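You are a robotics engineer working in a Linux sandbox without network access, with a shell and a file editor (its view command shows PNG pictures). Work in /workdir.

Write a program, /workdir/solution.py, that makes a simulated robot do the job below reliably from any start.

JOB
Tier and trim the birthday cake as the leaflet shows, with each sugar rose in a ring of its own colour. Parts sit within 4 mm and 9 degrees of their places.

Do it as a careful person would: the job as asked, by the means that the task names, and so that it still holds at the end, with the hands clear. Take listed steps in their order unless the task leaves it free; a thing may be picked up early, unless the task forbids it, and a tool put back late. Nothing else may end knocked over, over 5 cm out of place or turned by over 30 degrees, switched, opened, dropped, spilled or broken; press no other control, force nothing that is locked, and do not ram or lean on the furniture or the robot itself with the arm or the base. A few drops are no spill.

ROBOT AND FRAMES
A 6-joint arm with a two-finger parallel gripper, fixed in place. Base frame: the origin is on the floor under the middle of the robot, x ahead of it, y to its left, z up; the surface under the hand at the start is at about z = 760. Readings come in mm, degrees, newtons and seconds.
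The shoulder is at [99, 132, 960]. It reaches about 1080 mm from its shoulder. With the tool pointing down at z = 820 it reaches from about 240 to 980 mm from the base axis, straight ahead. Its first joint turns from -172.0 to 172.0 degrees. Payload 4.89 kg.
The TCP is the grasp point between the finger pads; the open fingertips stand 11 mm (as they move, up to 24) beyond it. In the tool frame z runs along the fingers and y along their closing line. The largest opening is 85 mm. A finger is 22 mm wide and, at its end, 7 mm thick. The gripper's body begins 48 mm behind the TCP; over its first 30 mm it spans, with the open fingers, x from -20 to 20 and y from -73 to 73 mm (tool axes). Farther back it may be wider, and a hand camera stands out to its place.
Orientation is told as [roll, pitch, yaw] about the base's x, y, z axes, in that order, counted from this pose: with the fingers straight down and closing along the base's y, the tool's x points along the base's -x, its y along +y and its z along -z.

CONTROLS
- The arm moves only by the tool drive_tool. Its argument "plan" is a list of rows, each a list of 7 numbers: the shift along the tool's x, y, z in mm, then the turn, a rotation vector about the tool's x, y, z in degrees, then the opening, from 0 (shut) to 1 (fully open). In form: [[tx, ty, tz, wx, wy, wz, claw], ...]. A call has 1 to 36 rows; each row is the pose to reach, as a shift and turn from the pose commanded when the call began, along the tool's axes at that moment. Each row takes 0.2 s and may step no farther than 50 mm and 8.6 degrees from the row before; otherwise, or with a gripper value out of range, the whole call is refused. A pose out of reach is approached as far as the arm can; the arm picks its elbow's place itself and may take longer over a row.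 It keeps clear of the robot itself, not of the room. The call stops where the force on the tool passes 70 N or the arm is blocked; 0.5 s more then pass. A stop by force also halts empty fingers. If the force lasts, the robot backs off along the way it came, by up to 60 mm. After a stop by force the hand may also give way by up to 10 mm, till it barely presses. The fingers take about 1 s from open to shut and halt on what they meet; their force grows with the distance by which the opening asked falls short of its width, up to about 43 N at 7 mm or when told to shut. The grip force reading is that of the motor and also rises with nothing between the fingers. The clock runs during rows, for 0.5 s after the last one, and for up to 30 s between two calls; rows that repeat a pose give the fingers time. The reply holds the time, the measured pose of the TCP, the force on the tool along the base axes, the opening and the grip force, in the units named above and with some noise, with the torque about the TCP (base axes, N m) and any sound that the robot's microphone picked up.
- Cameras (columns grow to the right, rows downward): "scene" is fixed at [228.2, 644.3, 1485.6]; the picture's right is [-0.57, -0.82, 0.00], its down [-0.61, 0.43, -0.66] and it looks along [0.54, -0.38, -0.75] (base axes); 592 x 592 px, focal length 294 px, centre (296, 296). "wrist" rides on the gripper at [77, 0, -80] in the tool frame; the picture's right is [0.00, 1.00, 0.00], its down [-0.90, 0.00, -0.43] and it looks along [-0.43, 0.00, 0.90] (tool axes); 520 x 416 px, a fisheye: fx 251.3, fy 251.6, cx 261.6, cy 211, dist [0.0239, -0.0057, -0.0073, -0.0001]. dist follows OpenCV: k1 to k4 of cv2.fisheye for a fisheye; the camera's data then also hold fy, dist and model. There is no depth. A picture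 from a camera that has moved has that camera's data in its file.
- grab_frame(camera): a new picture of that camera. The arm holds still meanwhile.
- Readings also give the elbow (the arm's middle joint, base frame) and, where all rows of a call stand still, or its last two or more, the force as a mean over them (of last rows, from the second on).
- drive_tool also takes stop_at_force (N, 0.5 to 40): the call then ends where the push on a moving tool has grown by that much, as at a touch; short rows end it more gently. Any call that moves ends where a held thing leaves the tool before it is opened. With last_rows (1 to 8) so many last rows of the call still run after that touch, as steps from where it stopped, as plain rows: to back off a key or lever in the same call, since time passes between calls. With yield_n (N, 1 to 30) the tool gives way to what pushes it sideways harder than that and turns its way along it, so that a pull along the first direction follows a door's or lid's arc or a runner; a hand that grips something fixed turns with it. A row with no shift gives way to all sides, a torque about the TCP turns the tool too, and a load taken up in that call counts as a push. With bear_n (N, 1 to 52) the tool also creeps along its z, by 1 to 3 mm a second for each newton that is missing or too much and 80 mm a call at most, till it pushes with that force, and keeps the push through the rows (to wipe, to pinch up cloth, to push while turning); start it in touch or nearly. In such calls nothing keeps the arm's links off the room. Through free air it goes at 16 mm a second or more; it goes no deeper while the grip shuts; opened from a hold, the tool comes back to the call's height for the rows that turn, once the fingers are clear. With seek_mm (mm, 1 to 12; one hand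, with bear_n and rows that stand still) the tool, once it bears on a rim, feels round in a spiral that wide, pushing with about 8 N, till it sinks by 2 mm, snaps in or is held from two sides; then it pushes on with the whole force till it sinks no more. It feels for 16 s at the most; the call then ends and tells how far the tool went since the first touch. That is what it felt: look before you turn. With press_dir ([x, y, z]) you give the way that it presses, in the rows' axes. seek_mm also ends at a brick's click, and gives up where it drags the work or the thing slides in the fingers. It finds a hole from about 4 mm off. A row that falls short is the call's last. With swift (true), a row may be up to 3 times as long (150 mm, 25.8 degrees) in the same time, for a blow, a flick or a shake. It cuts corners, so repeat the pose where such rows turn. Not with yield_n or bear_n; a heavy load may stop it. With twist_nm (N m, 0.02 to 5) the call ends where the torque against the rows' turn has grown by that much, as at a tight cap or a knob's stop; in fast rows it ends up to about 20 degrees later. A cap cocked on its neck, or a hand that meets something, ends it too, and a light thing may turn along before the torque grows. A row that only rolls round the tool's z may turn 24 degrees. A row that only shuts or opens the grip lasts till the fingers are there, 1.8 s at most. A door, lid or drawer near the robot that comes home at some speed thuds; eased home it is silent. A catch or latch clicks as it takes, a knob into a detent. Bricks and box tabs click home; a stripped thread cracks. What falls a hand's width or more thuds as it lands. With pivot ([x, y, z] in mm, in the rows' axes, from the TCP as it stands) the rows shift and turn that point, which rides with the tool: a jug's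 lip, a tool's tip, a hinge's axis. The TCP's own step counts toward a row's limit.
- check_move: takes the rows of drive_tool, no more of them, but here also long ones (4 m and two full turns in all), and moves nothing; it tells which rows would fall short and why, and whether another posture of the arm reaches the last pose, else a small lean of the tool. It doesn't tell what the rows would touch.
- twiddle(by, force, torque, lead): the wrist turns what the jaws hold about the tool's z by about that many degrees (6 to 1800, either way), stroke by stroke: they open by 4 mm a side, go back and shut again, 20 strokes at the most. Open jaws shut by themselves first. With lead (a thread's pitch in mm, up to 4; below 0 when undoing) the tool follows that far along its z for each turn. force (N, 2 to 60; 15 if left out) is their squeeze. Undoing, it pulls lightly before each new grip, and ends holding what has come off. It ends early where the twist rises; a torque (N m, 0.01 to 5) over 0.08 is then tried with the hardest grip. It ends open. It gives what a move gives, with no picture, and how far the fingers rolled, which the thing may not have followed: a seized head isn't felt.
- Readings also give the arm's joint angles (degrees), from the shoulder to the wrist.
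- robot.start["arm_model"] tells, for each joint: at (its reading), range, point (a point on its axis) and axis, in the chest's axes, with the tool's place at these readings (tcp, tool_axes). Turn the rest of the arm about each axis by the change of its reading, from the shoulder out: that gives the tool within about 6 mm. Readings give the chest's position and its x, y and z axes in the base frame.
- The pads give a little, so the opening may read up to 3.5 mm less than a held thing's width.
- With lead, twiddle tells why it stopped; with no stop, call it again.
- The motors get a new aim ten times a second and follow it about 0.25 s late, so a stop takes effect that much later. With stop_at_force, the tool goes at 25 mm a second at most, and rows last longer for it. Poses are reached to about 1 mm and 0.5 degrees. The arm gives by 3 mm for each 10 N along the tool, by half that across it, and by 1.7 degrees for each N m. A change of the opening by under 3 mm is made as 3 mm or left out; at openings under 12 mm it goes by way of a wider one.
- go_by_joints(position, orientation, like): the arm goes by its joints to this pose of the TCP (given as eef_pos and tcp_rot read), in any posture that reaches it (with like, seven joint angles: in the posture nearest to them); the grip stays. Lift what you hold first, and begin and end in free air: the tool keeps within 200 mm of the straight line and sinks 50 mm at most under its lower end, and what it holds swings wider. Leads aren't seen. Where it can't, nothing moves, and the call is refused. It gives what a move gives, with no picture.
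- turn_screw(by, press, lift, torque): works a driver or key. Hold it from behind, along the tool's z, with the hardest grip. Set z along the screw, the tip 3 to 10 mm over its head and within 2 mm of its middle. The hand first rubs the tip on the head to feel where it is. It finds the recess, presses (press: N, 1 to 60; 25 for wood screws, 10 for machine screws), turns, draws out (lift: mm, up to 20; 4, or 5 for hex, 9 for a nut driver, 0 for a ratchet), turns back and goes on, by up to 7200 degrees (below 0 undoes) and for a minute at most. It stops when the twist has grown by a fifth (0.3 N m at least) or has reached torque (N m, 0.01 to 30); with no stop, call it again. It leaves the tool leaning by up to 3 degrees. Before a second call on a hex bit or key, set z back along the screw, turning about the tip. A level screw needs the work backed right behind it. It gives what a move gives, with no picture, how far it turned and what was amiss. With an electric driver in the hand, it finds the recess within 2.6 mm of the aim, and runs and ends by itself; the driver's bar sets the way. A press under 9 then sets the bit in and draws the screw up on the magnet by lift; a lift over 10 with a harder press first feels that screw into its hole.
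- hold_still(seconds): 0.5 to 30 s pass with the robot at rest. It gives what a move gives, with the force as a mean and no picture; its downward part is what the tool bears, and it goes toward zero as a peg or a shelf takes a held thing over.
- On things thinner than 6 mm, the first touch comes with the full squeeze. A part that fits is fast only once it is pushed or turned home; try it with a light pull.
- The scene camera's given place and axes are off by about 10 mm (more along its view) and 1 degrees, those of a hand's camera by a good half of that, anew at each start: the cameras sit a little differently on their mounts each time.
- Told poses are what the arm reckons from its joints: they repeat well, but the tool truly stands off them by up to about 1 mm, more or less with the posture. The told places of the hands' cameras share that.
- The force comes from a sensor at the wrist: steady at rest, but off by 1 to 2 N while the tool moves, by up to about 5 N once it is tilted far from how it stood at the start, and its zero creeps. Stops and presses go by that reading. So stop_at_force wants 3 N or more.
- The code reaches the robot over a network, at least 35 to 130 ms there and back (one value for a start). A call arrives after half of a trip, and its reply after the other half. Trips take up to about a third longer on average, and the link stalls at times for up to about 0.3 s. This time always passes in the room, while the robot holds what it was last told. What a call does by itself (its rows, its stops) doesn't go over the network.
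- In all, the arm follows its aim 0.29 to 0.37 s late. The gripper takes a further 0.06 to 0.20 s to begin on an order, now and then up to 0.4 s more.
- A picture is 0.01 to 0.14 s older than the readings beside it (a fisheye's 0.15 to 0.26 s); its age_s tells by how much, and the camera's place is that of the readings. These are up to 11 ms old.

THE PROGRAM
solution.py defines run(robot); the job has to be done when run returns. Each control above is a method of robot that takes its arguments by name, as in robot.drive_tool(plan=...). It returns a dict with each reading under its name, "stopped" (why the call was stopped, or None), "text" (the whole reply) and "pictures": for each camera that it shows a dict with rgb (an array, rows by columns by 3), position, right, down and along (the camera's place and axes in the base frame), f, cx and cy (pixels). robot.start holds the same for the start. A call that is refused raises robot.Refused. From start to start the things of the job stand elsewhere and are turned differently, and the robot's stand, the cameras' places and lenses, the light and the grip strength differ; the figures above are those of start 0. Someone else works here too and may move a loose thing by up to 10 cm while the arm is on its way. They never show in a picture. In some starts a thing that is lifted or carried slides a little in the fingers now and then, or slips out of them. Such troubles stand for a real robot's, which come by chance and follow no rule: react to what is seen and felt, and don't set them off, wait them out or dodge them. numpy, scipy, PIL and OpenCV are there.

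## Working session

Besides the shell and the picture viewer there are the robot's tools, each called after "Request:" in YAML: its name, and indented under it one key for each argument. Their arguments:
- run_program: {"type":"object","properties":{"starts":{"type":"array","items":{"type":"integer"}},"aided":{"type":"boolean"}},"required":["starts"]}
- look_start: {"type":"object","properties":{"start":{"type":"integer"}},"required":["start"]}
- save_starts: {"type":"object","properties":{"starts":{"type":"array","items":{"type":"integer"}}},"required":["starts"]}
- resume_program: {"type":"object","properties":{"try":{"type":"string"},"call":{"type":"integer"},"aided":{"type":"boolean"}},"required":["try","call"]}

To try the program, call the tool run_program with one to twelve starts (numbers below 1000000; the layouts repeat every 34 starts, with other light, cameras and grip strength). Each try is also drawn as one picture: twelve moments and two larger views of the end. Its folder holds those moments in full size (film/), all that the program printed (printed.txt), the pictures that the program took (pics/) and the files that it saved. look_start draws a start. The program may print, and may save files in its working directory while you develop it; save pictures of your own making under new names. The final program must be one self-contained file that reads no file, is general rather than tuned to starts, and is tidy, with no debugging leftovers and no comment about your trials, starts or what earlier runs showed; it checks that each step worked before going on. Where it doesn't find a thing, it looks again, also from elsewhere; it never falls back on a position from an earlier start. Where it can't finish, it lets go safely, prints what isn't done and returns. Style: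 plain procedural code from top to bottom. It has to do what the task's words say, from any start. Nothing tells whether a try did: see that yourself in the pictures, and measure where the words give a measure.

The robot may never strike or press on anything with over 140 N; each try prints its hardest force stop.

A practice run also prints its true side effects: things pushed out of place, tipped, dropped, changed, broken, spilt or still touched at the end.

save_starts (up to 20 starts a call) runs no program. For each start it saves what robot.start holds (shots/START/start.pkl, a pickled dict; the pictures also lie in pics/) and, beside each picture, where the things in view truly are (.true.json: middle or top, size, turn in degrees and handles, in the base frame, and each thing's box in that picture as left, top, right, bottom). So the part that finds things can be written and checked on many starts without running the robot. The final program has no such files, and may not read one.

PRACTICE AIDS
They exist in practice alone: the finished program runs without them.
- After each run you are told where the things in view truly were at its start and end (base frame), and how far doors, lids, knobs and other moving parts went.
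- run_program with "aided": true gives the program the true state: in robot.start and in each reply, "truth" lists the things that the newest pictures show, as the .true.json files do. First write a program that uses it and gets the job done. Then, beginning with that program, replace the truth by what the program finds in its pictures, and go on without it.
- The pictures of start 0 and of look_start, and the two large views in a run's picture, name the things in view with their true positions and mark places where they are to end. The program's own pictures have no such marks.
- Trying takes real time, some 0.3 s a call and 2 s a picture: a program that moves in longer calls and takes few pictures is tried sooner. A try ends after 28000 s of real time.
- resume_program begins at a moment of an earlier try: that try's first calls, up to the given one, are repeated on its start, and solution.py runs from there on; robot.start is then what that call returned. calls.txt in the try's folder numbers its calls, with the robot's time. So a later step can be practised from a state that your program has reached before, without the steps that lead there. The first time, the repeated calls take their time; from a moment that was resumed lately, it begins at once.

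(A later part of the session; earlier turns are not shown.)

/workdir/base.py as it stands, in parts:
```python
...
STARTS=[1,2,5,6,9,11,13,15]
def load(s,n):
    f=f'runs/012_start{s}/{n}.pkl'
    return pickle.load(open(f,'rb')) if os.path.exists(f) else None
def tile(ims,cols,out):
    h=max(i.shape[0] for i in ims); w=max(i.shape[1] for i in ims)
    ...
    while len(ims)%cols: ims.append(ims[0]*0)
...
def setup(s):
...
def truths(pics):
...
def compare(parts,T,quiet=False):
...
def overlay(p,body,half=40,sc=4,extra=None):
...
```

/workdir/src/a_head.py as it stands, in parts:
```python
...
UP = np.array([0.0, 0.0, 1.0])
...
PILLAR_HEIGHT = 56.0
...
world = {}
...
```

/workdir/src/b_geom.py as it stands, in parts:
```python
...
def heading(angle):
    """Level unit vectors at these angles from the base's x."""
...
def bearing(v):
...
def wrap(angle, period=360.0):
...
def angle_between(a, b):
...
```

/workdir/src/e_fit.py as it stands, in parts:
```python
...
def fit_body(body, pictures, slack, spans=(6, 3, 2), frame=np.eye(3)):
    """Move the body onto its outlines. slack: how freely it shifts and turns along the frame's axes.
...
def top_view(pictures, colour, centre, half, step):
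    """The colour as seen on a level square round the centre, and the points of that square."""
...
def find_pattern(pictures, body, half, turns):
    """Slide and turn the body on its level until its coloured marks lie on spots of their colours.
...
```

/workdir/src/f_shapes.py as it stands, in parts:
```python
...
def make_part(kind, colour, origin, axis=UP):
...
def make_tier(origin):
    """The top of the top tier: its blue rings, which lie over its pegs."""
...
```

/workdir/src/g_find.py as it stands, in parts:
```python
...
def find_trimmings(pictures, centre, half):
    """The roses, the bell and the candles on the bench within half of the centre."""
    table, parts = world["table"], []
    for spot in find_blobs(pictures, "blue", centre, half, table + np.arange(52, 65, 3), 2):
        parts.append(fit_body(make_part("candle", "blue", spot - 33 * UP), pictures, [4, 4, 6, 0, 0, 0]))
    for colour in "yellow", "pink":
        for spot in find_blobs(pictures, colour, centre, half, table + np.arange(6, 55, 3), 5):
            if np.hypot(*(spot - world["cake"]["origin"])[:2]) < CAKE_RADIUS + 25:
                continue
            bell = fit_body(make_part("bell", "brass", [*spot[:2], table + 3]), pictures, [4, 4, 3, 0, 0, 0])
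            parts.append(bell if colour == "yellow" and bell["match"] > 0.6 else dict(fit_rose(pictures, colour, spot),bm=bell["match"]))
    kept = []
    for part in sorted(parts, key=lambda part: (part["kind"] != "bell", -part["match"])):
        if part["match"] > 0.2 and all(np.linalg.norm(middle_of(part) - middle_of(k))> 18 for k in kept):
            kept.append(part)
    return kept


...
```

View /workdir/v/a.png

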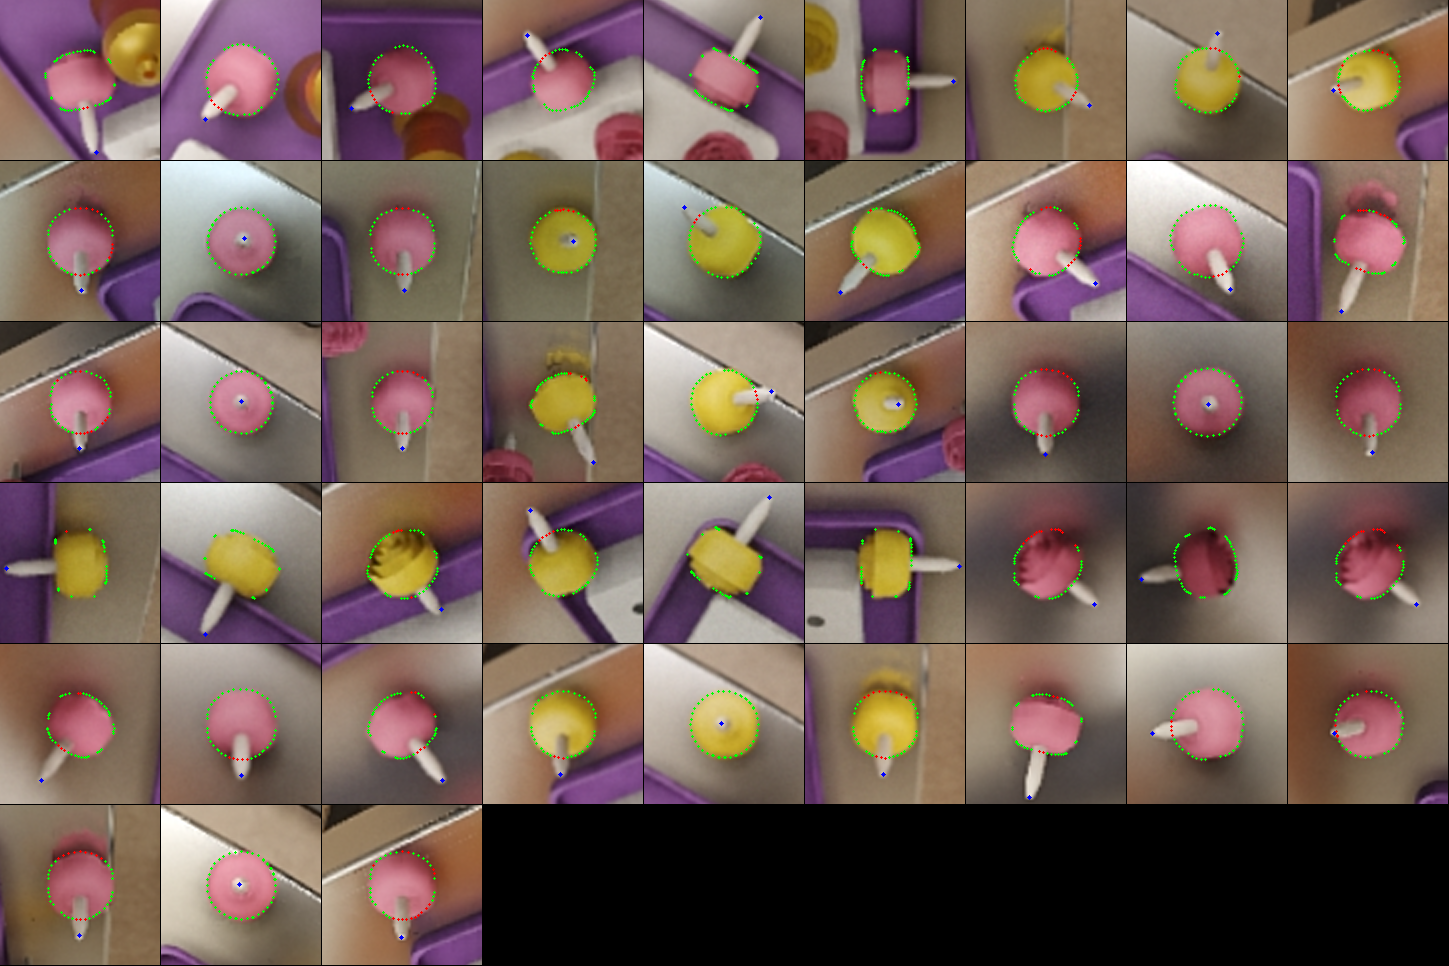

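```bash
cd /workdir && sed -i 's/part\["match"\] > 0.2 and/part["match"] > 0.4 and/' src/g_find.py && cat >> src/g_find.py <<'E'


def find_pillars(pictures, centre, half, level):
    """The pillars that stand with their caps at this level: dark sockets in pale rims."""
    centre = np.array([*centre[:2], level])
    hole, points = top_view(pictures, "hole", centre, half, 1.0)
    rim = top_view(pictures, "pale", centre, half, 1.0)[0] * (1 - hole)
    around = [np.roll(rim, np.rint(8.5 * way[:2]).astype(int), (0, 1)) for way in heading(np.arange(0, 360, 30))]
    score = cv2.GaussianBlur(hole, (0, 0), 2) * np.mean(around, 0) ** 2
    pillars = []
    for spot in points[(score == ndimage.maximum_filter(score, 23)) & (score > 0.1)]:
        pillar = make_part("pillar", "hole", spot - PILLAR_HEIGHT * UP)
        pillars.append(dict(fit_body(pillar, pictures, [2, 2, 1, 0, 0, 0], (3, 2)),sc=score[(points==spot).all(-1)][0]))
    return [pillar for pillar in pillars if pillar["match"] > 0.]
E
cat > x8.py <<'E'
exec(open('base.py').read())
ims=[]
for s in STARTS:
    C=setup(s); pics=[p for p in [load(s,f'p{k}') for k in range(2)] if p]
    P=find_pillars(pics,C+[100,290,0],160,world['table']+112); T=[t for t in truths(pics) if 'pillar' in t['name']]
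    print(s,len(pics),len(T),[(round(float(q['sc']),2),round(float(q['match']),2),(q['origin']-C).round(1).tolist()) for q in P])
    compare(P,T,True)
    P=sorted(P,key=lambda q:-q['sc'])
    for q in (P[0],P[3]):
        for p in pics: ims.append(overlay(p,q,28,3))
    for names in (['t0'],['k0'],['t0','p0','k2']):
        pics=[p for p in [load(s,n) for n in names] if p]
        if not pics: continue
        t=[t for t in truths([load(s,'over')]) if 'top' in t['name']][0]
        b=find_pattern(pics,make_tier([*(C+[-60,310,0])[:2],world['table']+70]),200,range(-45,45,5)); m=b['match']
        b=fit_body(b,pics,[5,5,3,2,2,5]); print('    tier',names,'%.2f %.2f'%(m,b['match']),b['origin']-t['centre'],'%.1f'%angle_between(b['axes'][:,2],UP),t['tilt'],'%.1f'%wrap(bearing(b['axes'][:,0])-t['yaw'],90))
tile(ims,8,'v/a.png')
E
python x8.py
```

```text
1 2 4 [(0.13, 0.28, [-56.4, 400.0, -31.0]), (0.1, 0.66, [-57.3, 413.5, -32.1]), (0.33, 0.33, [-56.0, 369.0, -30.8]), (0.68, 0.94, [-70.1, 440.9, -153.2]), (0.67, 0.74, [-49.9, 336.6, -115.3]), (0.16, 0.22, [-34.4, 368.8, -30.7]), (0.25, 0.25, [-20.8, 322.8, -34.3]), (0.11, 0.3, [-22.2, 400.5, -30.7]), (0.14, 0.69, [-5.0, 203.3, -73.6]), (0.18, 0.44, [22.7, 458.9, -36.9]), (0.15, 0.29, [22.0, 183.2, -31.3]), (0.12, 0.27, [38.8, 136.9, -30.8]), (0.12, 0.21, [41.2, 171.9, -31.1]), (0.1, 0.25, [48.9, 447.1, -30.8]), (0.16, 0.2, [55.9, 142.7, -30.9]), (0.23, 0.39, [72.4, 358.5, -30.7]), (0.21, 0.16, [75.0, 342.3, -34.0]), (0.24, 0.14, [84.9, 136.4, -31.2]), (0.27, 0.13, [82.3, 157.9, -31.5]), (0.29, 0.44, [103.8, 302.7, -50.3]), (0.28, 0.45, [86.9, 242.4, -23.2]), (0.98, 0.93, [96.6, 204.7, -30.9]), (0.83, 0.68, [96.0, 259.9, -29.5]), (0.83, 0.71, [96.9, 315.2, -30.7]), (0.95, 0.94, [98.2, 371.0, -31.2]), (0.19, 0.26, [99.6, 353.5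, -28.6]), (0.28, 0.16, [106.4, 129.4, -31.0]), (0.28, 0.23, [107.5, 187.2, -29.9]), (0.31, 0.48, [110.5, 160.4, -32.8]), (0.23, 0.27, [130.0, 129.1, -30.8]), (0.31, 0.58, [144.5, 138.2, -37.8]), (0.26, 0.22, [139.2, 160.9, -30.5]), (0.25, 0.15, [147.2, 134.2, -30.0]), (0.24, 0.23, [155.5, 148.6, -30.9]), (0.23, 0.35, [176.4, 127.3, -36.6]), (0.18, 0.21, [171.4, 215.0, -31.9]), (0.11, 0.21, [178.4, 319.3, -31.1]), (0.12, 0.41, [184.9, 295.8, -31.4]), (0.2, 0.39, [187.9, 200.9, -32.0]), (0.14, 0.53, [183.3, 242.2, -23.4]), (0.2, 0.46, [198.2, 256.9, -31.2]), (0.13, 0.59, [198.1, 330.2, -31.3]), (0.26, 0.51, [211.4, 170.3, -38.1]), (0.22, 0.33, [208.8, 310.4, -31.1]), (0.18, 0.41, [213.0, 330.6, -31.1]), (0.16, 0.25, [213.1, 390.3, -31.2]), (0.37, 0.51, [233.0, 168.4, -36.1]), (0.1, 0.31, [228.2, 376.5, -30.8]), (0.58, 0.53, [231.7, 157.4, -31.2]), (0.67, 0.89, [233.3, 143.8, -31.2]), (0.19, 0.39, [241.4, 211.9, -31.2]), (0.57, 0.53, [241.1, 129.1, -31.0])]
   BAD pillar hole pillar [-155.4   27.6   -0. ] z 819.0 tilt 0/0 m0.28 pin0.00 bm0.00
   BAD pillar hole pillar [-156.3   41.1   -1.2] z 819.0 tilt 0/0 m0.66 pin0.00 bm0.00
   BAD pillar hole pillar [-155.    -3.4    0.2] z 819.0 tilt 0/0 m0.33 pin0.00 bm0.00
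   BAD pillar hole pillar [-169.1   68.6 -122.3] z 819.0 tilt 0/0 m0.94 pin0.00 bm0.00
   BAD pillar hole pillar [-147.9   20.3  -84.3] z 819.0 tilt 0/0 m0.74 pin0.00 bm0.00
   BAD pillar hole pillar [-133.4   -3.6    0.3] z 819.0 tilt 0/0 m0.22 pin0.00 bm0.00
   BAD pillar hole pillar [-118.7    6.4   -3.3] z 819.0 tilt 0/0 m0.25 pin0.00 bm0.00
   BAD pillar hole pillar [-121.2   28.1    0.2] z 819.0 tilt 0/0 m0.30 pin0.00 bm0.00
   BAD pillar hole pillar [-102.    -1.1  -42.7] z 819.0 tilt 0/0 m0.69 pin0.00 bm0.00
   BAD pillar hole pillar [-76.3  86.5  -5.9] z 819.0 tilt 0/0 m0.44 pin0.00 bm0.00
   BAD pillar hole pillar [-75.  -21.2  -0.3] z 819.0 tilt 0/0 m0.29 pin0.00 bm0.00
   BAD pillar hole pillar [-58.2 -67.4   0.2] z 819.0 tilt 0/0 m0.27 pin0.00 bm0.00
   BAD pillar hole pillar [-55.8 -32.4  -0.1] z 819.0 tilt 0/0 m0.21 pin0.00 bm0.00
   BAD pillar hole pillar [-50.   74.7   0.2] z 819.0 tilt 0/0 m0.25 pin0.00 bm0.00
   BAD pillar hole pillar [-41.  -61.7   0.1] z 819.0 tilt 0/0 m0.20 pin0.00 bm0.00
   BAD pillar hole pillar [-26.6 -13.9   0.2] z 819.0 tilt 0/0 m0.39 pin0.00 bm0.00
   BAD pillar hole pillar [-22.9  25.9  -3.1] z 819.0 tilt 0/0 m0.16 pin0.00 bm0.00
   BAD pillar hole pillar [-12.1 -67.9  -0.2] z 819.0 tilt 0/0 m0.14 pin0.00 bm0.00
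   BAD pillar hole pillar [-14.6 -46.4  -0.5] z 819.0 tilt 0/0 m0.13 pin0.00 bm0.00
   BAD pillar hole pillar [  5.8 -13.7 -19.3] z 819.0 tilt 0/0 m0.44 pin0.00 bm0.00
   BAD pillar hole pillar [-11.1 -18.    7.8] z 819.0 tilt 0/0 m0.45 pin0.00 bm0.00
   BAD pillar hole pillar [  0.6 -18.9   2.4] z 819.0 tilt 0/0 m0.26 pin0.00 bm0.00
   BAD pillar hole pillar [  9.4 -75.   -0. ] z 819.0 tilt 0/0 m0.16 pin0.00 bm0.00
   BAD pillar hole pillar [ 10.5 -17.2   1. ] z 819.0 tilt 0/0 m0.23 pin0.00 bm0.00
   BAD pillar hole pillar [ 13.5 -43.9  -1.8] z 819.0 tilt 0/0 m0.48 pin0.00 bm0.00
   BAD pillar hole pillar [ 33.  -75.3   0.1] z 819.0 tilt 0/0 m0.27 pin0.00 bm0.00
   BAD pillar hole pillar [ 47.5 -66.1  -6.8] z 819.0 tilt 0/0 m0.58 pin0.00 bm0.00
   BAD pillar hole pillar [ 42.2 -43.5   0.5] z 819.0 tilt 0/0 m0.22 pin0.00 bm0.00
   BAD pillar hole pillar [ 50.3 -70.1   1. ] z 819.0 tilt 0/0 m0.15 pin0.00 bm0.00
   BAD pillar hole pillar [ 58.5 -55.8   0.1] z 819.0 tilt 0/0 m0.23 pin0.00 bm0.00
   BAD pillar hole pillar [ 79.4 -77.1  -5.6] z 819.0 tilt 0/0 m0.35 pin0.00 bm0.00
   BAD pillar hole pillar [74.4 10.6 -0.9] z 819.0 tilt 0/0 m0.21 pin0.00 bm0.00
   BAD pillar hole pillar [80.5  2.9 -0.1] z 819.0 tilt 0/0 m0.21 pin0.00 bm0.00
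   BAD pillar hole pillar [ 87.  -20.6  -0.5] z 819.0 tilt 0/0 m0.41 pin0.00 bm0.00
   BAD pillar hole pillar [90.9 -3.5 -1. ] z 819.0 tilt 0/0 m0.39 pin0.00 bm0.00
   BAD pillar hole pillar [ 85.3 -18.1   7.6] z 819.0 tilt 0/0 m0.53 pin0.00 bm0.00
   BAD pillar hole pillar [100.2  -3.4  -0.2] z 819.0 tilt 0/0 m0.46 pin0.00 bm0.00
   BAD pillar hole pillar [100.1  13.9  -0.3] z 819.0 tilt 0/0 m0.59 pin0.00 bm0.00
   BAD pillar hole pillar [114.4 -34.1  -7.2] z 819.0 tilt 0/0 m0.51 pin0.00 bm0.00
   BAD pillar hole pillar [110.8  -6.   -0.1] z 819.0 tilt 0/0 m0.33 pin0.00 bm0.00
   BAD pillar hole pillar [115.   14.3  -0.1] z 819.0 tilt 0/0 m0.41 pin0.00 bm0.00
   BAD pillar hole pillar [114.2  17.9  -0.2] z 819.0 tilt 0/0 m0.25 pin0.00 bm0.00
   BAD pillar hole pillar [136.  -36.   -5.1] z 819.0 tilt 0/0 m0.51 pin0.00 bm0.00
   BAD pillar hole pillar [129.2   4.2   0.2] z 819.0 tilt 0/0 m0.31 pin0.00 bm0.00
   BAD pillar hole pillar [134.7 -46.9  -0.2] z 819.0 tilt 0/0 m0.53 pin0.00 bm0.00
   BAD pillar hole pillar [136.4 -60.6  -0.2] z 819.0 tilt 0/0 m0.89 pin0.00 bm0.00
   BAD pillar hole pillar [144.4   7.6  -0.2] z 819.0 tilt 0/0 m0.39 pin0.00 bm0.00
   BAD pillar hole pillar [144.1 -75.3  -0.1] z 819.0 tilt 0/0 m0.53 pin0.00 bm0.00
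    tier ['t0'] 0.93 0.97 [-0.6 -1.2 21.3] 0.2 0 -0.0
    tier ['k0'] 0.96 0.98 [ 0.5 -8.2 22.6] 0.3 0 -0.1
    tier ['t0', 'p0', 'k2'] 0.90 0.93 [-0.2 -0.  15.5] 2.0 0 -0.2
2 2 4 [(0.19, 0.23, [-59.9, 325.7, -30.8]), (0.32, 0.25, [-57.0, 372.1, -30.7]), (0.11, 0.28, [-38.0, 408.4, -30.8]), (0.12, 0.13, [-32.0, 258.4, -31.1]), (0.2, 0.54, [-30.7, 198.5, -31.1]), (0.18, 0.4, [-23.5, 223.8, -31.4]), (0.15, 0.23, [-21.6, 234.7, -23.2]), (0.34, 0.33, [-12.3, 237.7, -79.9]), (0.36, 0.51, [-4.0, 331.7, -144.9]), (0.12, 0.23, [-14.9, 295.3, -31.8]), (0.15, 0.33, [18.1, 444.4, -32.0]), (0.18, 0.18, [31.0, 173.1, -31.1]), (0.19, 0.1, [48.8, 139.2, -31.4]), (0.26, 0.2, [64.4, 194.5, -30.8]), (0.2, 0.39, [64.9, 273.5, -28.3]), (0.17, 0.51, [109.5, 358.1, -88.1]), (0.23, 0.32, [124.0, 208.0, -94.0]), (0.28, 0.45, [59.5, 343.9, -16.0]), (0.26, 0.26, [93.1, 141.0, -50.1]), (0.29, 0.39, [103.4, 301.9, -54.6]), (0.12, 0.19, [85.7, 403.5, -30.9]), (0.3, 0.44, [97.1, 243.8, -39.4]), (0.96, 0.95, [95.5, 204.5, -30.8]), (0.89, 0.8, [95.1, 259.1, -29.5]), (0.27, 0.26, [99.8, 130.5, -31.2]), (0.86, 0.83, [96.9, 314.5, -30.4]), (0.17, 0.27, [97.4, 353.2, -30.8]), (0.95, 0.91, [98.4, 370.7, -30.9]), (0.33, 0.52, [106.2, 156.7, -33.0]), (0.29, 0.3, [111.2, 180.6, -31.0]), (0.27, 0.49, [123.4, 152.5, -36.3]), (0.1, 0.21, [130.4, 403.1, -31.0]), (0.31, 0.6, [142.1, 134.9, -39.2]), (0.26, 0.24, [135.2, 158.9, -30.4]), (0.29, 0.53, [178.3, 118.9, -48.6]), (0.17, 0.2, [157.2, 214.3, -30.7]), (0.17, 0.24, [172.9, 213.5, -30.7]), (0.22, 0.4, [190.5, 187.3, -35.4]), (0.33, 0.61, [193.4, 165.4, -31.0]), (0.15, 0.21, [194.6, 212.9, -31.4]), (0.15, 0.45, [182.7, 240.8, -23.6]), (0.22, 0.37, [208.9, 260.8, -31.0]), (0.22, 0.39, [209.0, 308.8, -31.1]), (0.18, 0.39, [211.5, 244.8, -31.0]), (0.24, 0.43, [211.7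, 323.5, -31.3]), (0.14, 0.04, [218.1, 407.8, -31.0]), (0.41, 0.58, [221.9, 169.5, -32.4]), (0.55, 0.47, [228.0, 154.4, -31.2]), (0.59, 0.87, [237.8, 141.4, -34.8]), (0.47, 0.62, [248.3, 126.1, -36.1]), (0.2, 0.45, [242.4, 210.8, -29.0]), (0.45, 0.81, [250.1, 138.8, -31.1])]
   BAD pillar hole pillar [-158.5   10.3    0.4] z 819.0 tilt 0/0 m0.23 pin0.00 bm0.00
   BAD pillar hole pillar [-156.6    0.7    0.5] z 819.0 tilt 0/0 m0.25 pin0.00 bm0.00
   BAD pillar hole pillar [-137.6   36.9    0.5] z 819.0 tilt 0/0 m0.28 pin0.00 bm0.00
   BAD pillar hole pillar [-130.6   -1.1    0.2] z 819.0 tilt 0/0 m0.13 pin0.00 bm0.00
   BAD pillar hole pillar [-128.3   -5.     0.1] z 819.0 tilt 0/0 m0.54 pin0.00 bm0.00
   BAD pillar hole pillar [-121.1   20.3   -0.2] z 819.0 tilt 0/0 m0.40 pin0.00 bm0.00
   BAD pillar hole pillar [-120.1  -24.7    8.1] z 819.0 tilt 0/0 m0.23 pin0.00 bm0.00
   BAD pillar hole pillar [-110.9  -21.7  -48.7] z 819.0 tilt 0/0 m0.33 pin0.00 bm0.00
   BAD pillar hole pillar [-102.5   16.3 -113.7] z 819.0 tilt 0/0 m0.51 pin0.00 bm0.00
   BAD pillar hole pillar [-113.5  -20.1   -0.6] z 819.0 tilt 0/0 m0.23 pin0.00 bm0.00
   BAD pillar hole pillar [-81.5  73.   -0.7] z 819.0 tilt 0/0 m0.33 pin0.00 bm0.00
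   BAD pillar hole pillar [-66.5 -30.4   0.1] z 819.0 tilt 0/0 m0.18 pin0.00 bm0.00
   BAD pillar hole pillar [-48.8 -64.2  -0.1] z 819.0 tilt 0/0 m0.10 pin0.00 bm0.00
   BAD pillar hole pillar [-33.2  -9.    0.5] z 819.0 tilt 0/0 m0.20 pin0.00 bm0.00
   BAD pillar hole pillar [-33.7  14.    3. ] z 819.0 tilt 0/0 m0.39 pin0.00 bm0.00
   BAD pillar hole pillar [  9.9 -13.3 -56.8] z 819.0 tilt 0/0 m0.51 pin0.00 bm0.00
   BAD pillar hole pillar [ 26.4   4.6 -62.8] z 819.0 tilt 0/0 m0.32 pin0.00 bm0.00
   BAD pillar hole pillar [-39.1  28.5  15.2] z 819.0 tilt 0/0 m0.45 pin0.00 bm0.00
   BAD pillar hole pillar [ -4.5 -62.5 -18.8] z 819.0 tilt 0/0 m0.26 pin0.00 bm0.00
   BAD pillar hole pillar [  4.9 -13.5 -23.3] z 819.0 tilt 0/0 m0.39 pin0.00 bm0.00
   BAD pillar hole pillar [-13.9  32.1   0.4] z 819.0 tilt 0/0 m0.19 pin0.00 bm0.00
   BAD pillar hole pillar [ -1.5 -15.6  -8.2] z 819.0 tilt 0/0 m0.44 pin0.00 bm0.00
   BAD pillar hole pillar [-3.4 -0.3  1.7] z 819.0 tilt 0/0 m0.80 pin0.00 bm0.00
   BAD pillar hole pillar [  2.3 -72.9   0. ] z 819.0 tilt 0/0 m0.26 pin0.00 bm0.00
   BAD pillar hole pillar [ -2.2 -18.3   0.5] z 819.0 tilt 0/0 m0.27 pin0.00 bm0.00
   BAD pillar hole pillar [  8.7 -46.7  -1.8] z 819.0 tilt 0/0 m0.52 pin0.00 bm0.00
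   BAD pillar hole pillar [ 13.6 -22.9   0.2] z 819.0 tilt 0/0 m0.30 pin0.00 bm0.00
   BAD pillar hole pillar [ 25.9 -51.   -5. ] z 819.0 tilt 0/0 m0.49 pin0.00 bm0.00
   BAD pillar hole pillar [30.8 31.7  0.2] z 819.0 tilt 0/0 m0.21 pin0.00 bm0.00
   BAD pillar hole pillar [ 44.5 -68.5  -7.9] z 819.0 tilt 0/0 m0.60 pin0.00 bm0.00
   BAD pillar hole pillar [ 37.7 -44.6   0.8] z 819.0 tilt 0/0 m0.24 pin0.00 bm0.00
   BAD pillar hole pillar [ 80.7 -84.5 -17.4] z 819.0 tilt 0/0 m0.53 pin0.00 bm0.00
   BAD pillar hole pillar [59.6 10.8  0.5] z 819.0 tilt 0/0 m0.20 pin0.00 bm0.00
   BAD pillar hole pillar [75.4 10.   0.5] z 819.0 tilt 0/0 m0.24 pin0.00 bm0.00
   BAD pillar hole pillar [ 92.9 -16.1  -4.2] z 819.0 tilt 0/0 m0.40 pin0.00 bm0.00
   BAD pillar hole pillar [ 95.8 -38.1   0.3] z 819.0 tilt 0/0 m0.61 pin0.00 bm0.00
   BAD pillar hole pillar [97.   9.4 -0.1] z 819.0 tilt 0/0 m0.21 pin0.00 bm0.00
   BAD pillar hole pillar [ 84.1 -18.7   7.6] z 819.0 tilt 0/0 m0.45 pin0.00 bm0.00
   BAD pillar hole pillar [110.4   1.3   0.3] z 819.0 tilt 0/0 m0.37 pin0.00 bm0.00
   BAD pillar hole pillar [110.4  -6.6   0.2] z 819.0 tilt 0/0 m0.39 pin0.00 bm0.00
   BAD pillar hole pillar [113.  -14.6   0.3] z 819.0 tilt 0/0 m0.39 pin0.00 bm0.00
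   BAD pillar hole pillar [113.2   8.1  -0. ] z 819.0 tilt 0/0 m0.43 pin0.00 bm0.00
   BAD pillar hole pillar [118.5  36.4   0.2] z 819.0 tilt 0/0 m0.04 pin0.00 bm0.00
   BAD pillar hole pillar [124.4 -33.9  -1.2] z 819.0 tilt 0/0 m0.58 pin0.00 bm0.00
   BAD pillar hole pillar [130.4 -49.    0.1] z 819.0 tilt 0/0 m0.47 pin0.00 bm0.00
   BAD pillar hole pillar [140.3 -62.   -3.6] z 819.0 tilt 0/0 m0.87 pin0.00 bm0.00
   BAD pillar hole pillar [150.7 -77.4  -4.8] z 819.0 tilt 0/0 m0.62 pin0.00 bm0.00
   BAD pillar hole pillar [144.8   7.3   2.3] z 819.0 tilt 0/0 m0.45 pin0.00 bm0.00
   BAD pillar hole pillar [152.5 -64.6   0.1] z 819.0 tilt 0/0 m0.81 pin0.00 bm0.00
    tier ['k0'] 0.96 0.98 [ 1.3 -5.6 24.5] 0.5 0 0.2
    tier ['t0', 'p0', 'k2'] 0.91 0.99 [ 0.   1.  17.3] 1.4 0 0.3
5 2 4 [(0.33, 0.27, [-56.9, 364.4, -30.8]), (0.11, 0.27, [-54.9, 391.3, -30.9]), (0.5, 0.71, [-59.0, 316.5, -31.0]), (0.74, 0.61, [-57.0, 342.4, -31.2]), (0.77, 0.63, [-37.4, 329.3, -56.4]), (0.25, 0.24, [-29.4, 344.2, -30.9]), (0.17, 0.47, [-15.9, 315.5, -31.1]), (0.12, 0.35, [-14.3, 201.0, -30.7]), (0.14, 0.62, [-8.0, 212.0, -51.9]), (0.14, 0.3, [13.0, 435.8, -23.3]), (0.11, 0.22, [54.2, 142.0, -31.0]), (0.24, 0.26, [68.2, 194.5, -30.9]), (0.21, 0.2, [73.8, 341.3, -36.1]), (0.31, 0.52, [81.9, 259.2, -30.8]), (0.25, 0.48, [121.6, 316.0, -78.5]), (0.29, 0.25, [85.1, 135.1, -31.1]), (0.18, 0.29, [91.4, 349.9, -31.1]), (0.98, 0.83, [95.6, 205.1, -30.6]), (0.85, 0.66, [95.0, 259.6, -29.3]), (0.89, 0.75, [96.2, 314.9, -30.4]), (0.96, 0.89, [97.7, 370.5, -31.1]), (0.25, 0.24, [100.5, 137.7, -30.9]), (0.27, 0.25, [104.9, 185.0, -30.2]), (0.25, 0.51, [105.8, 159.8, -29.5]), (0.26, 0.42, [120.5, 156.5, -31.4]), (0.15, 0.13, [133.2, 215.1, -30.8]), (0.27, 0.55, [141.5, 137.7, -37.0]), (0.25, 0.23, [138.3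, 157.9, -30.9]), (0.27, 0.3, [160.5, 143.3, -30.8]), (0.2, 0.26, [168.5, 213.9, -30.7]), (0.12, 0.32, [172.7, 318.2, -31.2]), (0.14, 0.31, [181.4, 194.4, -30.9]), (0.25, 0.5, [196.8, 170.4, -31.3]), (0.16, 0.41, [206.5, 255.3, -30.9]), (0.12, 0.47, [223.5, 316.6, -40.6]), (0.1, 0.08, [218.8, 399.6, -31.2]), (0.4, 0.58, [224.3, 170.2, -31.4]), (0.65, 0.52, [229.1, 155.2, -31.2]), (0.66, 0.9, [236.9, 142.8, -33.6]), (0.23, 0.38, [243.9, 211.8, -30.1]), (0.31, 0.67, [258.7, 163.3, -31.1])]
   BAD pillar hole pillar [-156.8   -7.9    1.1] z 819.0 tilt 0/0 m0.27 pin0.00 bm0.00
   BAD pillar hole pillar [-154.9   19.     1. ] z 819.0 tilt 0/0 m0.27 pin0.00 bm0.00
   BAD pillar hole pillar [-158.     0.2    0.9] z 819.0 tilt 0/0 m0.71 pin0.00 bm0.00
   BAD pillar hole pillar [-155.9   26.     0.7] z 819.0 tilt 0/0 m0.61 pin0.00 bm0.00
   BAD pillar hole pillar [-136.3   13.   -24.4] z 819.0 tilt 0/0 m0.63 pin0.00 bm0.00
   BAD pillar hole pillar [-128.3   27.9    1. ] z 819.0 tilt 0/0 m0.24 pin0.00 bm0.00
   BAD pillar hole pillar [-114.8   -0.8    0.8] z 819.0 tilt 0/0 m0.47 pin0.00 bm0.00
   BAD pillar hole pillar [-112.2   -3.3    1.2] z 819.0 tilt 0/0 m0.35 pin0.00 bm0.00
   BAD pillar hole pillar [-106.     7.7  -20. ] z 819.0 tilt 0/0 m0.62 pin0.00 bm0.00
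   BAD pillar hole pillar [-86.9  63.5   8.7] z 819.0 tilt 0/0 m0.30 pin0.00 bm0.00
   BAD pillar hole pillar [-43.8 -62.3   0.9] z 819.0 tilt 0/0 m0.22 pin0.00 bm0.00
   BAD pillar hole pillar [-29.8  -9.8   1.1] z 819.0 tilt 0/0 m0.26 pin0.00 bm0.00
   BAD pillar hole pillar [-25.2  25.   -4.2] z 819.0 tilt 0/0 m0.20 pin0.00 bm0.00
   BAD pillar hole pillar [-16.   -1.1   1.2] z 819.0 tilt 0/0 m0.52 pin0.00 bm0.00
   BAD pillar hole pillar [ 22.7  -0.3 -46.6] z 819.0 tilt 0/0 m0.48 pin0.00 bm0.00
< truncated lines 121-285 >
...D pillar hole pillar [-0.8 -2.9  1. ] z 819.0 tilt 0/0 m0.86 pin0.00 bm0.00
   BAD pillar hole pillar [  0.6 -75.    0.4] z 819.0 tilt 0/0 m0.13 pin0.00 bm0.00
   BAD pillar hole pillar [  5.2 -46.1  -0.7] z 819.0 tilt 0/0 m0.51 pin0.00 bm0.00
   BAD pillar hole pillar [  9.8 -22.8   0.7] z 819.0 tilt 0/0 m0.26 pin0.00 bm0.00
   BAD pillar hole pillar [15.8  2.5  0.9] z 819.0 tilt 0/0 m0.25 pin0.00 bm0.00
   BAD pillar hole pillar [ 24.7 -76.2   1. ] z 819.0 tilt 0/0 m0.27 pin0.00 bm0.00
   BAD pillar hole pillar [ 41.  -68.   -7.7] z 819.0 tilt 0/0 m0.54 pin0.00 bm0.00
   BAD pillar hole pillar [31.6  8.9  0.8] z 819.0 tilt 0/0 m0.13 pin0.00 bm0.00
   BAD pillar hole pillar [32.5 18.4  0.6] z 819.0 tilt 0/0 m0.18 pin0.00 bm0.00
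   BAD pillar hole pillar [ 35.  -45.3   0.9] z 819.0 tilt 0/0 m0.24 pin0.00 bm0.00
   BAD pillar hole pillar [ 28.4 -67.2  13.5] z 819.0 tilt 0/0 m0.28 pin0.00 bm0.00
   BAD pillar hole pillar [ 57.7 -60.1   0.9] z 819.0 tilt 0/0 m0.29 pin0.00 bm0.00
   BAD pillar hole pillar [62.3  7.6 -0.6] z 819.0 tilt 0/0 m0.33 pin0.00 bm0.00
   BAD pillar hole pillar [ 96.2 -11.2  -7.5] z 819.0 tilt 0/0 m0.51 pin0.00 bm0.00
   BAD pillar hole pillar [79.   7.5  3.8] z 819.0 tilt 0/0 m0.53 pin0.00 bm0.00
   BAD pillar hole pillar [87.7  7.5  0.9] z 819.0 tilt 0/0 m0.52 pin0.00 bm0.00
   BAD pillar hole pillar [ 79.1 -18.8   4.8] z 819.0 tilt 0/0 m0.46 pin0.00 bm0.00
   BAD pillar hole pillar [ 92.3 -37.2   1.6] z 819.0 tilt 0/0 m0.45 pin0.00 bm0.00
   BAD pillar hole pillar [101.   15.2   1.1] z 819.0 tilt 0/0 m0.23 pin0.00 bm0.00
   BAD pillar hole pillar [98.7 -4.4  1.2] z 819.0 tilt 0/0 m0.43 pin0.00 bm0.00
   BAD pillar hole pillar [ 99.5 -17.5   0.6] z 819.0 tilt 0/0 m0.30 pin0.00 bm0.00
   BAD pillar hole pillar [101.9 -26.1   1. ] z 819.0 tilt 0/0 m0.30 pin0.00 bm0.00
   BAD pillar hole pillar [102.7   7.5   0.9] z 819.0 tilt 0/0 m0.42 pin0.00 bm0.00
   BAD pillar hole pillar [106.9  19.2   0.6] z 819.0 tilt 0/0 m0.29 pin0.00 bm0.00
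   BAD pillar hole pillar [118.5  -7.8   0.9] z 819.0 tilt 0/0 m0.22 pin0.00 bm0.00
   BAD pillar hole pillar [135.4 -39.   -5.8] z 819.0 tilt 0/0 m0.49 pin0.00 bm0.00
   BAD pillar hole pillar [135.  -52.7  -2.1] z 819.0 tilt 0/0 m0.49 pin0.00 bm0.00
   BAD pillar hole pillar [138.8   5.3  -3.5] z 819.0 tilt 0/0 m0.35 pin0.00 bm0.00
   BAD pillar hole pillar [138.  -64.   -1.8] z 819.0 tilt 0/0 m0.88 pin0.00 bm0.00
   BAD pillar hole pillar [136.4   4.1   0.7] z 819.0 tilt 0/0 m0.23 pin0.00 bm0.00
   BAD pillar hole pillar [136.8 -75.8   2.1] z 819.0 tilt 0/0 m0.55 pin0.00 bm0.00
    tier ['t0'] 0.95 0.98 [ 0.4 -2.9 22.2] 0.2 0 -0.5
    tier ['k0'] 0.88 0.86 [ 4.7 -9.  23.4] 0.2 0 -0.7
    tier ['t0', 'p0', 'k2'] 0.88 0.80 [ 1.4 -1.6 18.2] 1.8 0 -0.3
13 2 4 [(0.13, 0.34, [-59.1, 396.3, -30.9]), (0.2, 0.23, [-58.2, 320.3, -31.2]), (0.33, 0.23, [-57.2, 368.2, -30.6]), (0.11, 0.22, [-26.8, 396.1, -30.9]), (0.17, 0.44, [-22.7, 205.0, -30.9]), (0.52, 0.46, [-13.7, 299.5, -75.7]), (0.31, 0.18, [-16.9, 256.1, -31.1]), (0.2, 0.58, [-12.2, 211.3, -62.9]), (0.14, 0.5, [7.4, 442.6, -24.3]), (0.18, 0.16, [28.8, 450.0, -31.0]), (0.12, 0.23, [34.9, 176.7, -30.9]), (0.1, 0.19, [47.4, 149.7, -33.9]), (0.11, 0.13, [51.4, 176.8, -31.0]), (0.25, 0.28, [82.2, 192.3, -59.1]), (0.19, 0.4, [65.5, 274.3, -28.2]), (0.22, 0.37, [103.8, 354.9, -79.2]), (0.14, 0.24, [72.9, 360.0, -31.1]), (0.25, 0.38, [119.8, 103.5, -80.8]), (0.28, 0.15, [76.7, 162.6, -33.0]), (0.26, 0.22, [75.7, 193.9, -31.4]), (0.27, 0.36, [114.1, 309.0, -68.4]), (0.24, 0.36, [74.4, 315.0, -21.8]), (0.3, 0.42, [86.5, 218.1, -30.6]), (0.17, 0.17, [91.3, 354.5, -30.4]), (0.28, 0.25, [95.8, 141.0, -31.1]), (0.97, 0.92, [94.4, 204.9, -29.7]), (0.97, 0.87, [96.0, 259.6, -30.2]), (0.93, 0.77, [95.9, 314.5, -29.1]), (0.96, 0.89, [98.0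, 370.5, -30.2]), (0.35, 0.5, [108.3, 159.5, -36.4]), (0.28, 0.28, [109.9, 184.9, -31.0]), (0.25, 0.28, [124.3, 130.6, -31.2]), (0.31, 0.64, [141.7, 138.0, -39.9]), (0.27, 0.24, [133.8, 162.4, -30.7]), (0.25, 0.26, [141.5, 132.2, -27.7]), (0.25, 0.29, [157.6, 146.3, -30.8]), (0.24, 0.34, [152.3, 137.8, -24.3]), (0.17, 0.17, [173.0, 209.3, -30.9]), (0.11, 0.66, [191.2, 330.3, -30.9]), (0.29, 0.57, [197.9, 171.3, -32.1]), (0.17, 0.27, [202.1, 221.1, -30.8]), (0.21, 0.41, [203.7, 262.3, -31.6]), (0.18, 0.39, [202.5, 248.7, -30.8]), (0.15, 0.39, [204.7, 298.3, -30.9]), (0.15, 0.36, [205.2, 322.3, -31.1]), (0.36, 0.6, [232.8, 166.5, -38.5]), (0.69, 0.87, [231.3, 142.8, -31.3]), (0.15, 0.32, [238.7, 211.0, -35.0]), (0.41, 0.81, [250.6, 137.8, -30.8])]
   BAD pillar hole pillar [-158.6   24.     1.6] z 819.0 tilt 0/0 m0.34 pin0.00 bm0.00
   BAD pillar hole pillar [-157.6    3.9    1.3] z 819.0 tilt 0/0 m0.23 pin0.00 bm0.00
   BAD pillar hole pillar [-156.6   -4.2    1.8] z 819.0 tilt 0/0 m0.23 pin0.00 bm0.00
   BAD pillar hole pillar [-126.2   23.7    1.5] z 819.0 tilt 0/0 m0.22 pin0.00 bm0.00
   BAD pillar hole pillar [-120.2    0.6    1.6] z 819.0 tilt 0/0 m0.44 pin0.00 bm0.00
   BAD pillar hole pillar [-113.1  -16.9  -43.3] z 819.0 tilt 0/0 m0.46 pin0.00 bm0.00
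   BAD pillar hole pillar [-115.3   -4.3    1.3] z 819.0 tilt 0/0 m0.18 pin0.00 bm0.00
   BAD pillar hole pillar [-109.7    6.9  -30.5] z 819.0 tilt 0/0 m0.58 pin0.00 bm0.00
   BAD pillar hole pillar [-92.   70.2   8.2] z 819.0 tilt 0/0 m0.50 pin0.00 bm0.00
   BAD pillar hole pillar [-70.6  77.7   1.4] z 819.0 tilt 0/0 m0.16 pin0.00 bm0.00
   BAD pillar hole pillar [-62.5 -27.7   1.5] z 819.0 tilt 0/0 m0.23 pin0.00 bm0.00
   BAD pillar hole pillar [-50.1 -54.6  -1.5] z 819.0 tilt 0/0 m0.19 pin0.00 bm0.00
   BAD pillar hole pillar [-46.1 -27.6   1.4] z 819.0 tilt 0/0 m0.13 pin0.00 bm0.00
   BAD pillar hole pillar [-15.2 -12.1 -26.6] z 819.0 tilt 0/0 m0.28 pin0.00 bm0.00
   BAD pillar hole pillar [-32.9  13.9   4.3] z 819.0 tilt 0/0 m0.40 pin0.00 bm0.00
   BAD pillar hole pillar [  4.4 -17.4 -46.7] z 819.0 tilt 0/0 m0.37 pin0.00 bm0.00
   BAD pillar hole pillar [-26.5 -12.3   1.4] z 819.0 tilt 0/0 m0.24 pin0.00 bm0.00
   BAD pillar hole pillar [  22.3 -100.8  -48.3] z 819.0 tilt 0/0 m0.38 pin0.00 bm0.00
   BAD pillar hole pillar [-20.7 -41.8  -0.5] z 819.0 tilt 0/0 m0.15 pin0.00 bm0.00
   BAD pillar hole pillar [-21.7 -10.5   1.1] z 819.0 tilt 0/0 m0.22 pin0.00 bm0.00
   BAD pillar hole pillar [ 14.7  -7.3 -35.9] z 819.0 tilt 0/0 m0.36 pin0.00 bm0.00
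   BAD pillar hole pillar [-25.   -1.4  10.6] z 819.0 tilt 0/0 m0.36 pin0.00 bm0.00
   BAD pillar hole pillar [-10.9  13.8   1.9] z 819.0 tilt 0/0 m0.42 pin0.00 bm0.00
   BAD pillar hole pillar [ -8.1 -17.9   2.1] z 819.0 tilt 0/0 m0.17 pin0.00 bm0.00
   BAD pillar hole pillar [ -1.6 -63.4   1.4] z 819.0 tilt 0/0 m0.25 pin0.00 bm0.00
   BAD pillar hole pillar [-3.   0.5  2.8] z 819.0 tilt 0/0 m0.92 pin0.00 bm0.00
   BAD pillar hole pillar [-2.5 -0.8  2.2] z 819.0 tilt 0/0 m0.87 pin0.00 bm0.00
   BAD pillar hole pillar [-3.5 -1.9  3.3] z 819.0 tilt 0/0 m0.77 pin0.00 bm0.00
   BAD pillar hole pillar [-1.4 -1.9  2.3] z 819.0 tilt 0/0 m0.89 pin0.00 bm0.00
   BAD pillar hole pillar [ 10.9 -44.9  -4. ] z 819.0 tilt 0/0 m0.50 pin0.00 bm0.00
   BAD pillar hole pillar [ 12.5 -19.5   1.5] z 819.0 tilt 0/0 m0.28 pin0.00 bm0.00
   BAD pillar hole pillar [ 26.8 -73.8   1.3] z 819.0 tilt 0/0 m0.28 pin0.00 bm0.00
   BAD pillar hole pillar [ 44.3 -66.4  -7.5] z 819.0 tilt 0/0 m0.64 pin0.00 bm0.00
   BAD pillar hole pillar [ 36.4 -41.9   1.8] z 819.0 tilt 0/0 m0.24 pin0.00 bm0.00
   BAD pillar hole pillar [ 44.1 -72.1   4.7] z 819.0 tilt 0/0 m0.26 pin0.00 bm0.00
   BAD pillar hole pillar [ 60.2 -58.1   1.6] z 819.0 tilt 0/0 m0.29 pin0.00 bm0.00
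   BAD pillar hole pillar [ 54.9 -66.5   8.2] z 819.0 tilt 0/0 m0.34 pin0.00 bm0.00
   BAD pillar hole pillar [75.6  4.9  1.5] z 819.0 tilt 0/0 m0.17 pin0.00 bm0.00
   BAD pillar hole pillar [91.8 14.   1.5] z 819.0 tilt 0/0 m0.66 pin0.00 bm0.00
   BAD pillar hole pillar [100.5 -33.1   0.4] z 819.0 tilt 0/0 m0.57 pin0.00 bm0.00
   BAD pillar hole pillar [104.7  16.7   1.7] z 819.0 tilt 0/0 m0.27 pin0.00 bm0.00
   BAD pillar hole pillar [105.3   2.    0.9] z 819.0 tilt 0/0 m0.41 pin0.00 bm0.00
   BAD pillar hole pillar [104.1 -11.7   1.7] z 819.0 tilt 0/0 m0.39 pin0.00 bm0.00
   BAD pillar hole pillar [105.3 -18.1   1.6] z 819.0 tilt 0/0 m0.39 pin0.00 bm0.00
   BAD pillar hole pillar [105.8   5.9   1.3] z 819.0 tilt 0/0 m0.36 pin0.00 bm0.00
   BAD pillar hole pillar [135.4 -37.9  -6. ] z 819.0 tilt 0/0 m0.60 pin0.00 bm0.00
   BAD pillar hole pillar [133.9 -61.5   1.2] z 819.0 tilt 0/0 m0.87 pin0.00 bm0.00
   BAD pillar hole pillar [141.2   6.6  -2.6] z 819.0 tilt 0/0 m0.32 pin0.00 bm0.00
   BAD pillar hole pillar [153.2 -66.6   1.7] z 819.0 tilt 0/0 m0.81 pin0.00 bm0.00
    tier ['t0'] 0.94 0.98 [-1.6  0.5 23. ] 0.1 0 0.0
    tier ['k0'] 0.94 0.98 [ 2.3 -6.  23.7] 0.1 0 -0.1
    tier ['t0', 'p0', 'k2'] 0.88 0.91 [ 0.1  0.3 17.7] 1.7 0 0.3
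15 2 4 [(0.38, 0.44, [-56.5, 372.4, -30.6]), (0.14, 0.28, [-54.2, 393.7, -30.6]), (0.4, 0.62, [-36.4, 320.1, -17.9]), (0.67, 0.93, [-50.4, 362.0, -115.7]), (0.24, 0.5, [-27.3, 374.1, -30.9]), (0.17, 0.19, [-23.2, 281.1, -31.0]), (0.13, 0.21, [-17.6, 395.1, -32.2]), (0.12, 0.4, [-14.8, 204.9, -30.6]), (0.15, 0.63, [-10.2, 210.7, -62.4]), (0.35, 0.44, [-9.8, 350.5, -47.1]), (0.21, 0.16, [-9.4, 352.4, -31.0]), (0.16, 0.42, [10.8, 434.8, -21.7]), (0.18, 0.25, [26.5, 436.8, -23.5]), (0.16, 0.3, [39.2, 137.0, -30.9]), (0.12, 0.32, [47.3, 451.8, -33.5]), (0.13, 0.14, [49.8, 178.7, -31.1]), (0.25, 0.22, [77.3, 193.8, -50.9]), (0.17, 0.37, [66.1, 273.4, -28.0]), (0.21, 0.28, [94.9, 350.4, -67.0]), (0.15, 0.24, [71.9, 357.7, -31.2]), (0.25, 0.19, [75.9, 175.3, -30.9]), (0.25, 0.14, [77.4, 162.0, -31.7]), (0.27, 0.59, [119.0, 312.9, -74.9]), (0.3, 0.43, [84.4, 241.9, -26.8]), (0.97, 0.9, [95.1, 204.9, -31.2]), (0.28, 0.25, [98.3, 138.7, -31.2]), (0.94, 0.62, [95.1, 259.8, -30.3]), (0.84, 0.81, [97.1, 314.9, -31.0]), (0.93, 0.89, [98.0, 370.4, -30.8]), (0.3, 0.51, [106.5, 161.1, -33.9]), (0.25, 0.25, [124.6, 130.8, -31.1]), (0.3, 0.56, [140.9, 138.6, -39.2]), (0.25, 0.23, [135.8, 161.1, -31.0]), (0.23, 0.32, [123.4, 143.2, -14.8]), (0.25, 0.26, [149.9, 150.2, -30.7]), (0.3, 0.34, [149.5, 139.8, -22.2]), (0.19, 0.34, [167.4, 214.7, -30.8]), (0.21, 0.33, [190.4, 128.1, -37.4]), (0.23, 0.37, [189.3, 213.5, -31.2]), (0.17, 0.6, [191.0, 328.1, -30.8]), (0.17, 0.4, [191.2, 256.6, -31.1]), (0.31, 0.54, [197.9, 170.5, -33.2]), (0.18, 0.37, [204.7, 263.8, -31.1]), (0.18, 0.33, [204.4, 295.8, -31.0]), (0.18, 0.41, [205.4, 318.0, -31.0]), (0.13, 0.41, [208.2, 339.4, -31.3]), (0.37, 0.54, [229.4, 168.1, -35.3]), (0.55, 0.5, [228.3, 157.5, -31.1]), (0.64, 0.85, [230.7, 143.2, -31.6]), (0.19, 0.36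, [238.8, 210.6, -33.0]), (0.5, 0.58, [247.4, 125.4, -35.4])]
   BAD pillar hole pillar [-155.4    0.5    0.7] z 819.0 tilt 0/0 m0.44 pin0.00 bm0.00
   BAD pillar hole pillar [-153.1   21.7    0.8] z 819.0 tilt 0/0 m0.28 pin0.00 bm0.00
   BAD pillar hole pillar [-134.3    4.1   13.4] z 819.0 tilt 0/0 m0.62 pin0.00 bm0.00
   BAD pillar hole pillar [-149.3  -10.   -84.3] z 819.0 tilt 0/0 m0.93 pin0.00 bm0.00
   BAD pillar hole pillar [-126.2    2.1    0.5] z 819.0 tilt 0/0 m0.50 pin0.00 bm0.00
   BAD pillar hole pillar [-121.2   21.2    0.4] z 819.0 tilt 0/0 m0.19 pin0.00 bm0.00
   BAD pillar hole pillar [-116.6   23.1   -0.9] z 819.0 tilt 0/0 m0.21 pin0.00 bm0.00
   BAD pillar hole pillar [-111.7    0.9    0.7] z 819.0 tilt 0/0 m0.40 pin0.00 bm0.00
   BAD pillar hole pillar [-107.1    6.7  -31.1] z 819.0 tilt 0/0 m0.63 pin0.00 bm0.00
   BAD pillar hole pillar [-108.7  -21.5  -15.8] z 819.0 tilt 0/0 m0.44 pin0.00 bm0.00
   BAD pillar hole pillar [-108.4  -19.6    0.3] z 819.0 tilt 0/0 m0.16 pin0.00 bm0.00
   BAD pillar hole pillar [-88.2  62.8   9.7] z 819.0 tilt 0/0 m0.42 pin0.00 bm0.00
   BAD pillar hole pillar [-72.5  64.8   7.9] z 819.0 tilt 0/0 m0.25 pin0.00 bm0.00
   BAD pillar hole pillar [-57.8 -67.    0.4] z 819.0 tilt 0/0 m0.30 pin0.00 bm0.00
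   BAD pillar hole pillar [-51.6  79.9  -2.2] z 819.0 tilt 0/0 m0.32 pin0.00 bm0.00
   BAD pillar hole pillar [-47.1 -25.3   0.3] z 819.0 tilt 0/0 m0.14 pin0.00 bm0.00
   BAD pillar hole pillar [-19.7 -10.2 -19.6] z 819.0 tilt 0/0 m0.22 pin0.00 bm0.00
   BAD pillar hole pillar [-31.9  13.5   3.4] z 819.0 tilt 0/0 m0.37 pin0.00 bm0.00
   BAD pillar hole pillar [ -4.1 -21.6 -35.6] z 819.0 tilt 0/0 m0.28 pin0.00 bm0.00
   BAD pillar hole pillar [-27.1 -14.3   0.2] z 819.0 tilt 0/0 m0.24 pin0.00 bm0.00
   BAD pillar hole pillar [-21.1 -28.7   0.4] z 819.0 tilt 0/0 m0.19 pin0.00 bm0.00
   BAD pillar hole pillar [-19.6 -42.   -0.4] z 819.0 tilt 0/0 m0.14 pin0.00 bm0.00
   BAD pillar hole pillar [ 21.1  -3.1 -43.6] z 819.0 tilt 0/0 m0.59 pin0.00 bm0.00
   BAD pillar hole pillar [-13.6 -18.1   4.5] z 819.0 tilt 0/0 m0.43 pin0.00 bm0.00
   BAD pillar hole pillar [  1.4 -65.3   0.2] z 819.0 tilt 0/0 m0.25 pin0.00 bm0.00
   BAD pillar hole pillar [-2.8 -0.2  1. ] z 819.0 tilt 0/0 m0.62 pin0.00 bm0.00
   BAD pillar hole pillar [  9.6 -42.9  -2.6] z 819.0 tilt 0/0 m0.51 pin0.00 bm0.00
   BAD pillar hole pillar [ 27.7 -73.1   0.2] z 819.0 tilt 0/0 m0.25 pin0.00 bm0.00
   BAD pillar hole pillar [ 44.  -65.3  -7.8] z 819.0 tilt 0/0 m0.56 pin0.00 bm0.00
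   BAD pillar hole pillar [ 38.8 -42.9   0.3] z 819.0 tilt 0/0 m0.23 pin0.00 bm0.00
   BAD pillar hole pillar [ 26.4 -60.8  16.6] z 819.0 tilt 0/0 m0.32 pin0.00 bm0.00
   BAD pillar hole pillar [ 53.  -53.7   0.6] z 819.0 tilt 0/0 m0.26 pin0.00 bm0.00
   BAD pillar hole pillar [ 52.6 -64.2   9.1] z 819.0 tilt 0/0 m0.34 pin0.00 bm0.00
   BAD pillar hole pillar [70.4 10.7  0.6] z 819.0 tilt 0/0 m0.34 pin0.00 bm0.00
   BAD pillar hole pillar [ 93.4 -75.9  -6. ] z 819.0 tilt 0/0 m0.33 pin0.00 bm0.00
   BAD pillar hole pillar [92.3  9.5  0.1] z 819.0 tilt 0/0 m0.37 pin0.00 bm0.00
   BAD pillar hole pillar [93.  12.1  0.5] z 819.0 tilt 0/0 m0.60 pin0.00 bm0.00
   BAD pillar hole pillar [93.3 -3.3  0.2] z 819.0 tilt 0/0 m0.40 pin0.00 bm0.00
   BAD pillar hole pillar [101.  -33.5  -1.9] z 819.0 tilt 0/0 m0.54 pin0.00 bm0.00
   BAD pillar hole pillar [106.7   3.8   0.3] z 819.0 tilt 0/0 m0.37 pin0.00 bm0.00
   BAD pillar hole pillar [106.4 -20.2   0.3] z 819.0 tilt 0/0 m0.33 pin0.00 bm0.00
   BAD pillar hole pillar [107.5   2.    0.4] z 819.0 tilt 0/0 m0.41 pin0.00 bm0.00
   BAD pillar hole pillar [110.2  23.5   0.1] z 819.0 tilt 0/0 m0.41 pin0.00 bm0.00
   BAD pillar hole pillar [132.5 -35.9  -4. ] z 819.0 tilt 0/0 m0.54 pin0.00 bm0.00
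   BAD pillar hole pillar [131.4 -46.5   0.3] z 819.0 tilt 0/0 m0.50 pin0.00 bm0.00
   BAD pillar hole pillar [133.7 -60.8  -0.3] z 819.0 tilt 0/0 m0.85 pin0.00 bm0.00
   BAD pillar hole pillar [141.9   6.6  -1.7] z 819.0 tilt 0/0 m0.36 pin0.00 bm0.00
   BAD pillar hole pillar [150.5 -78.6  -4. ] z 819.0 tilt 0/0 m0.58 pin0.00 bm0.00
    tier ['t0'] 0.93 0.98 [-0.1 -2.5 22. ] 0.2 0 0.0
    tier ['k0'] 0.71 0.94 [ 3.7 -8.5 22. ] 0.6 0 0.1
    tier ['t0', 'p0', 'k2'] 0.83 0.74 [ 1.3 -0.9 17.6] 1.7 0 0.2
```

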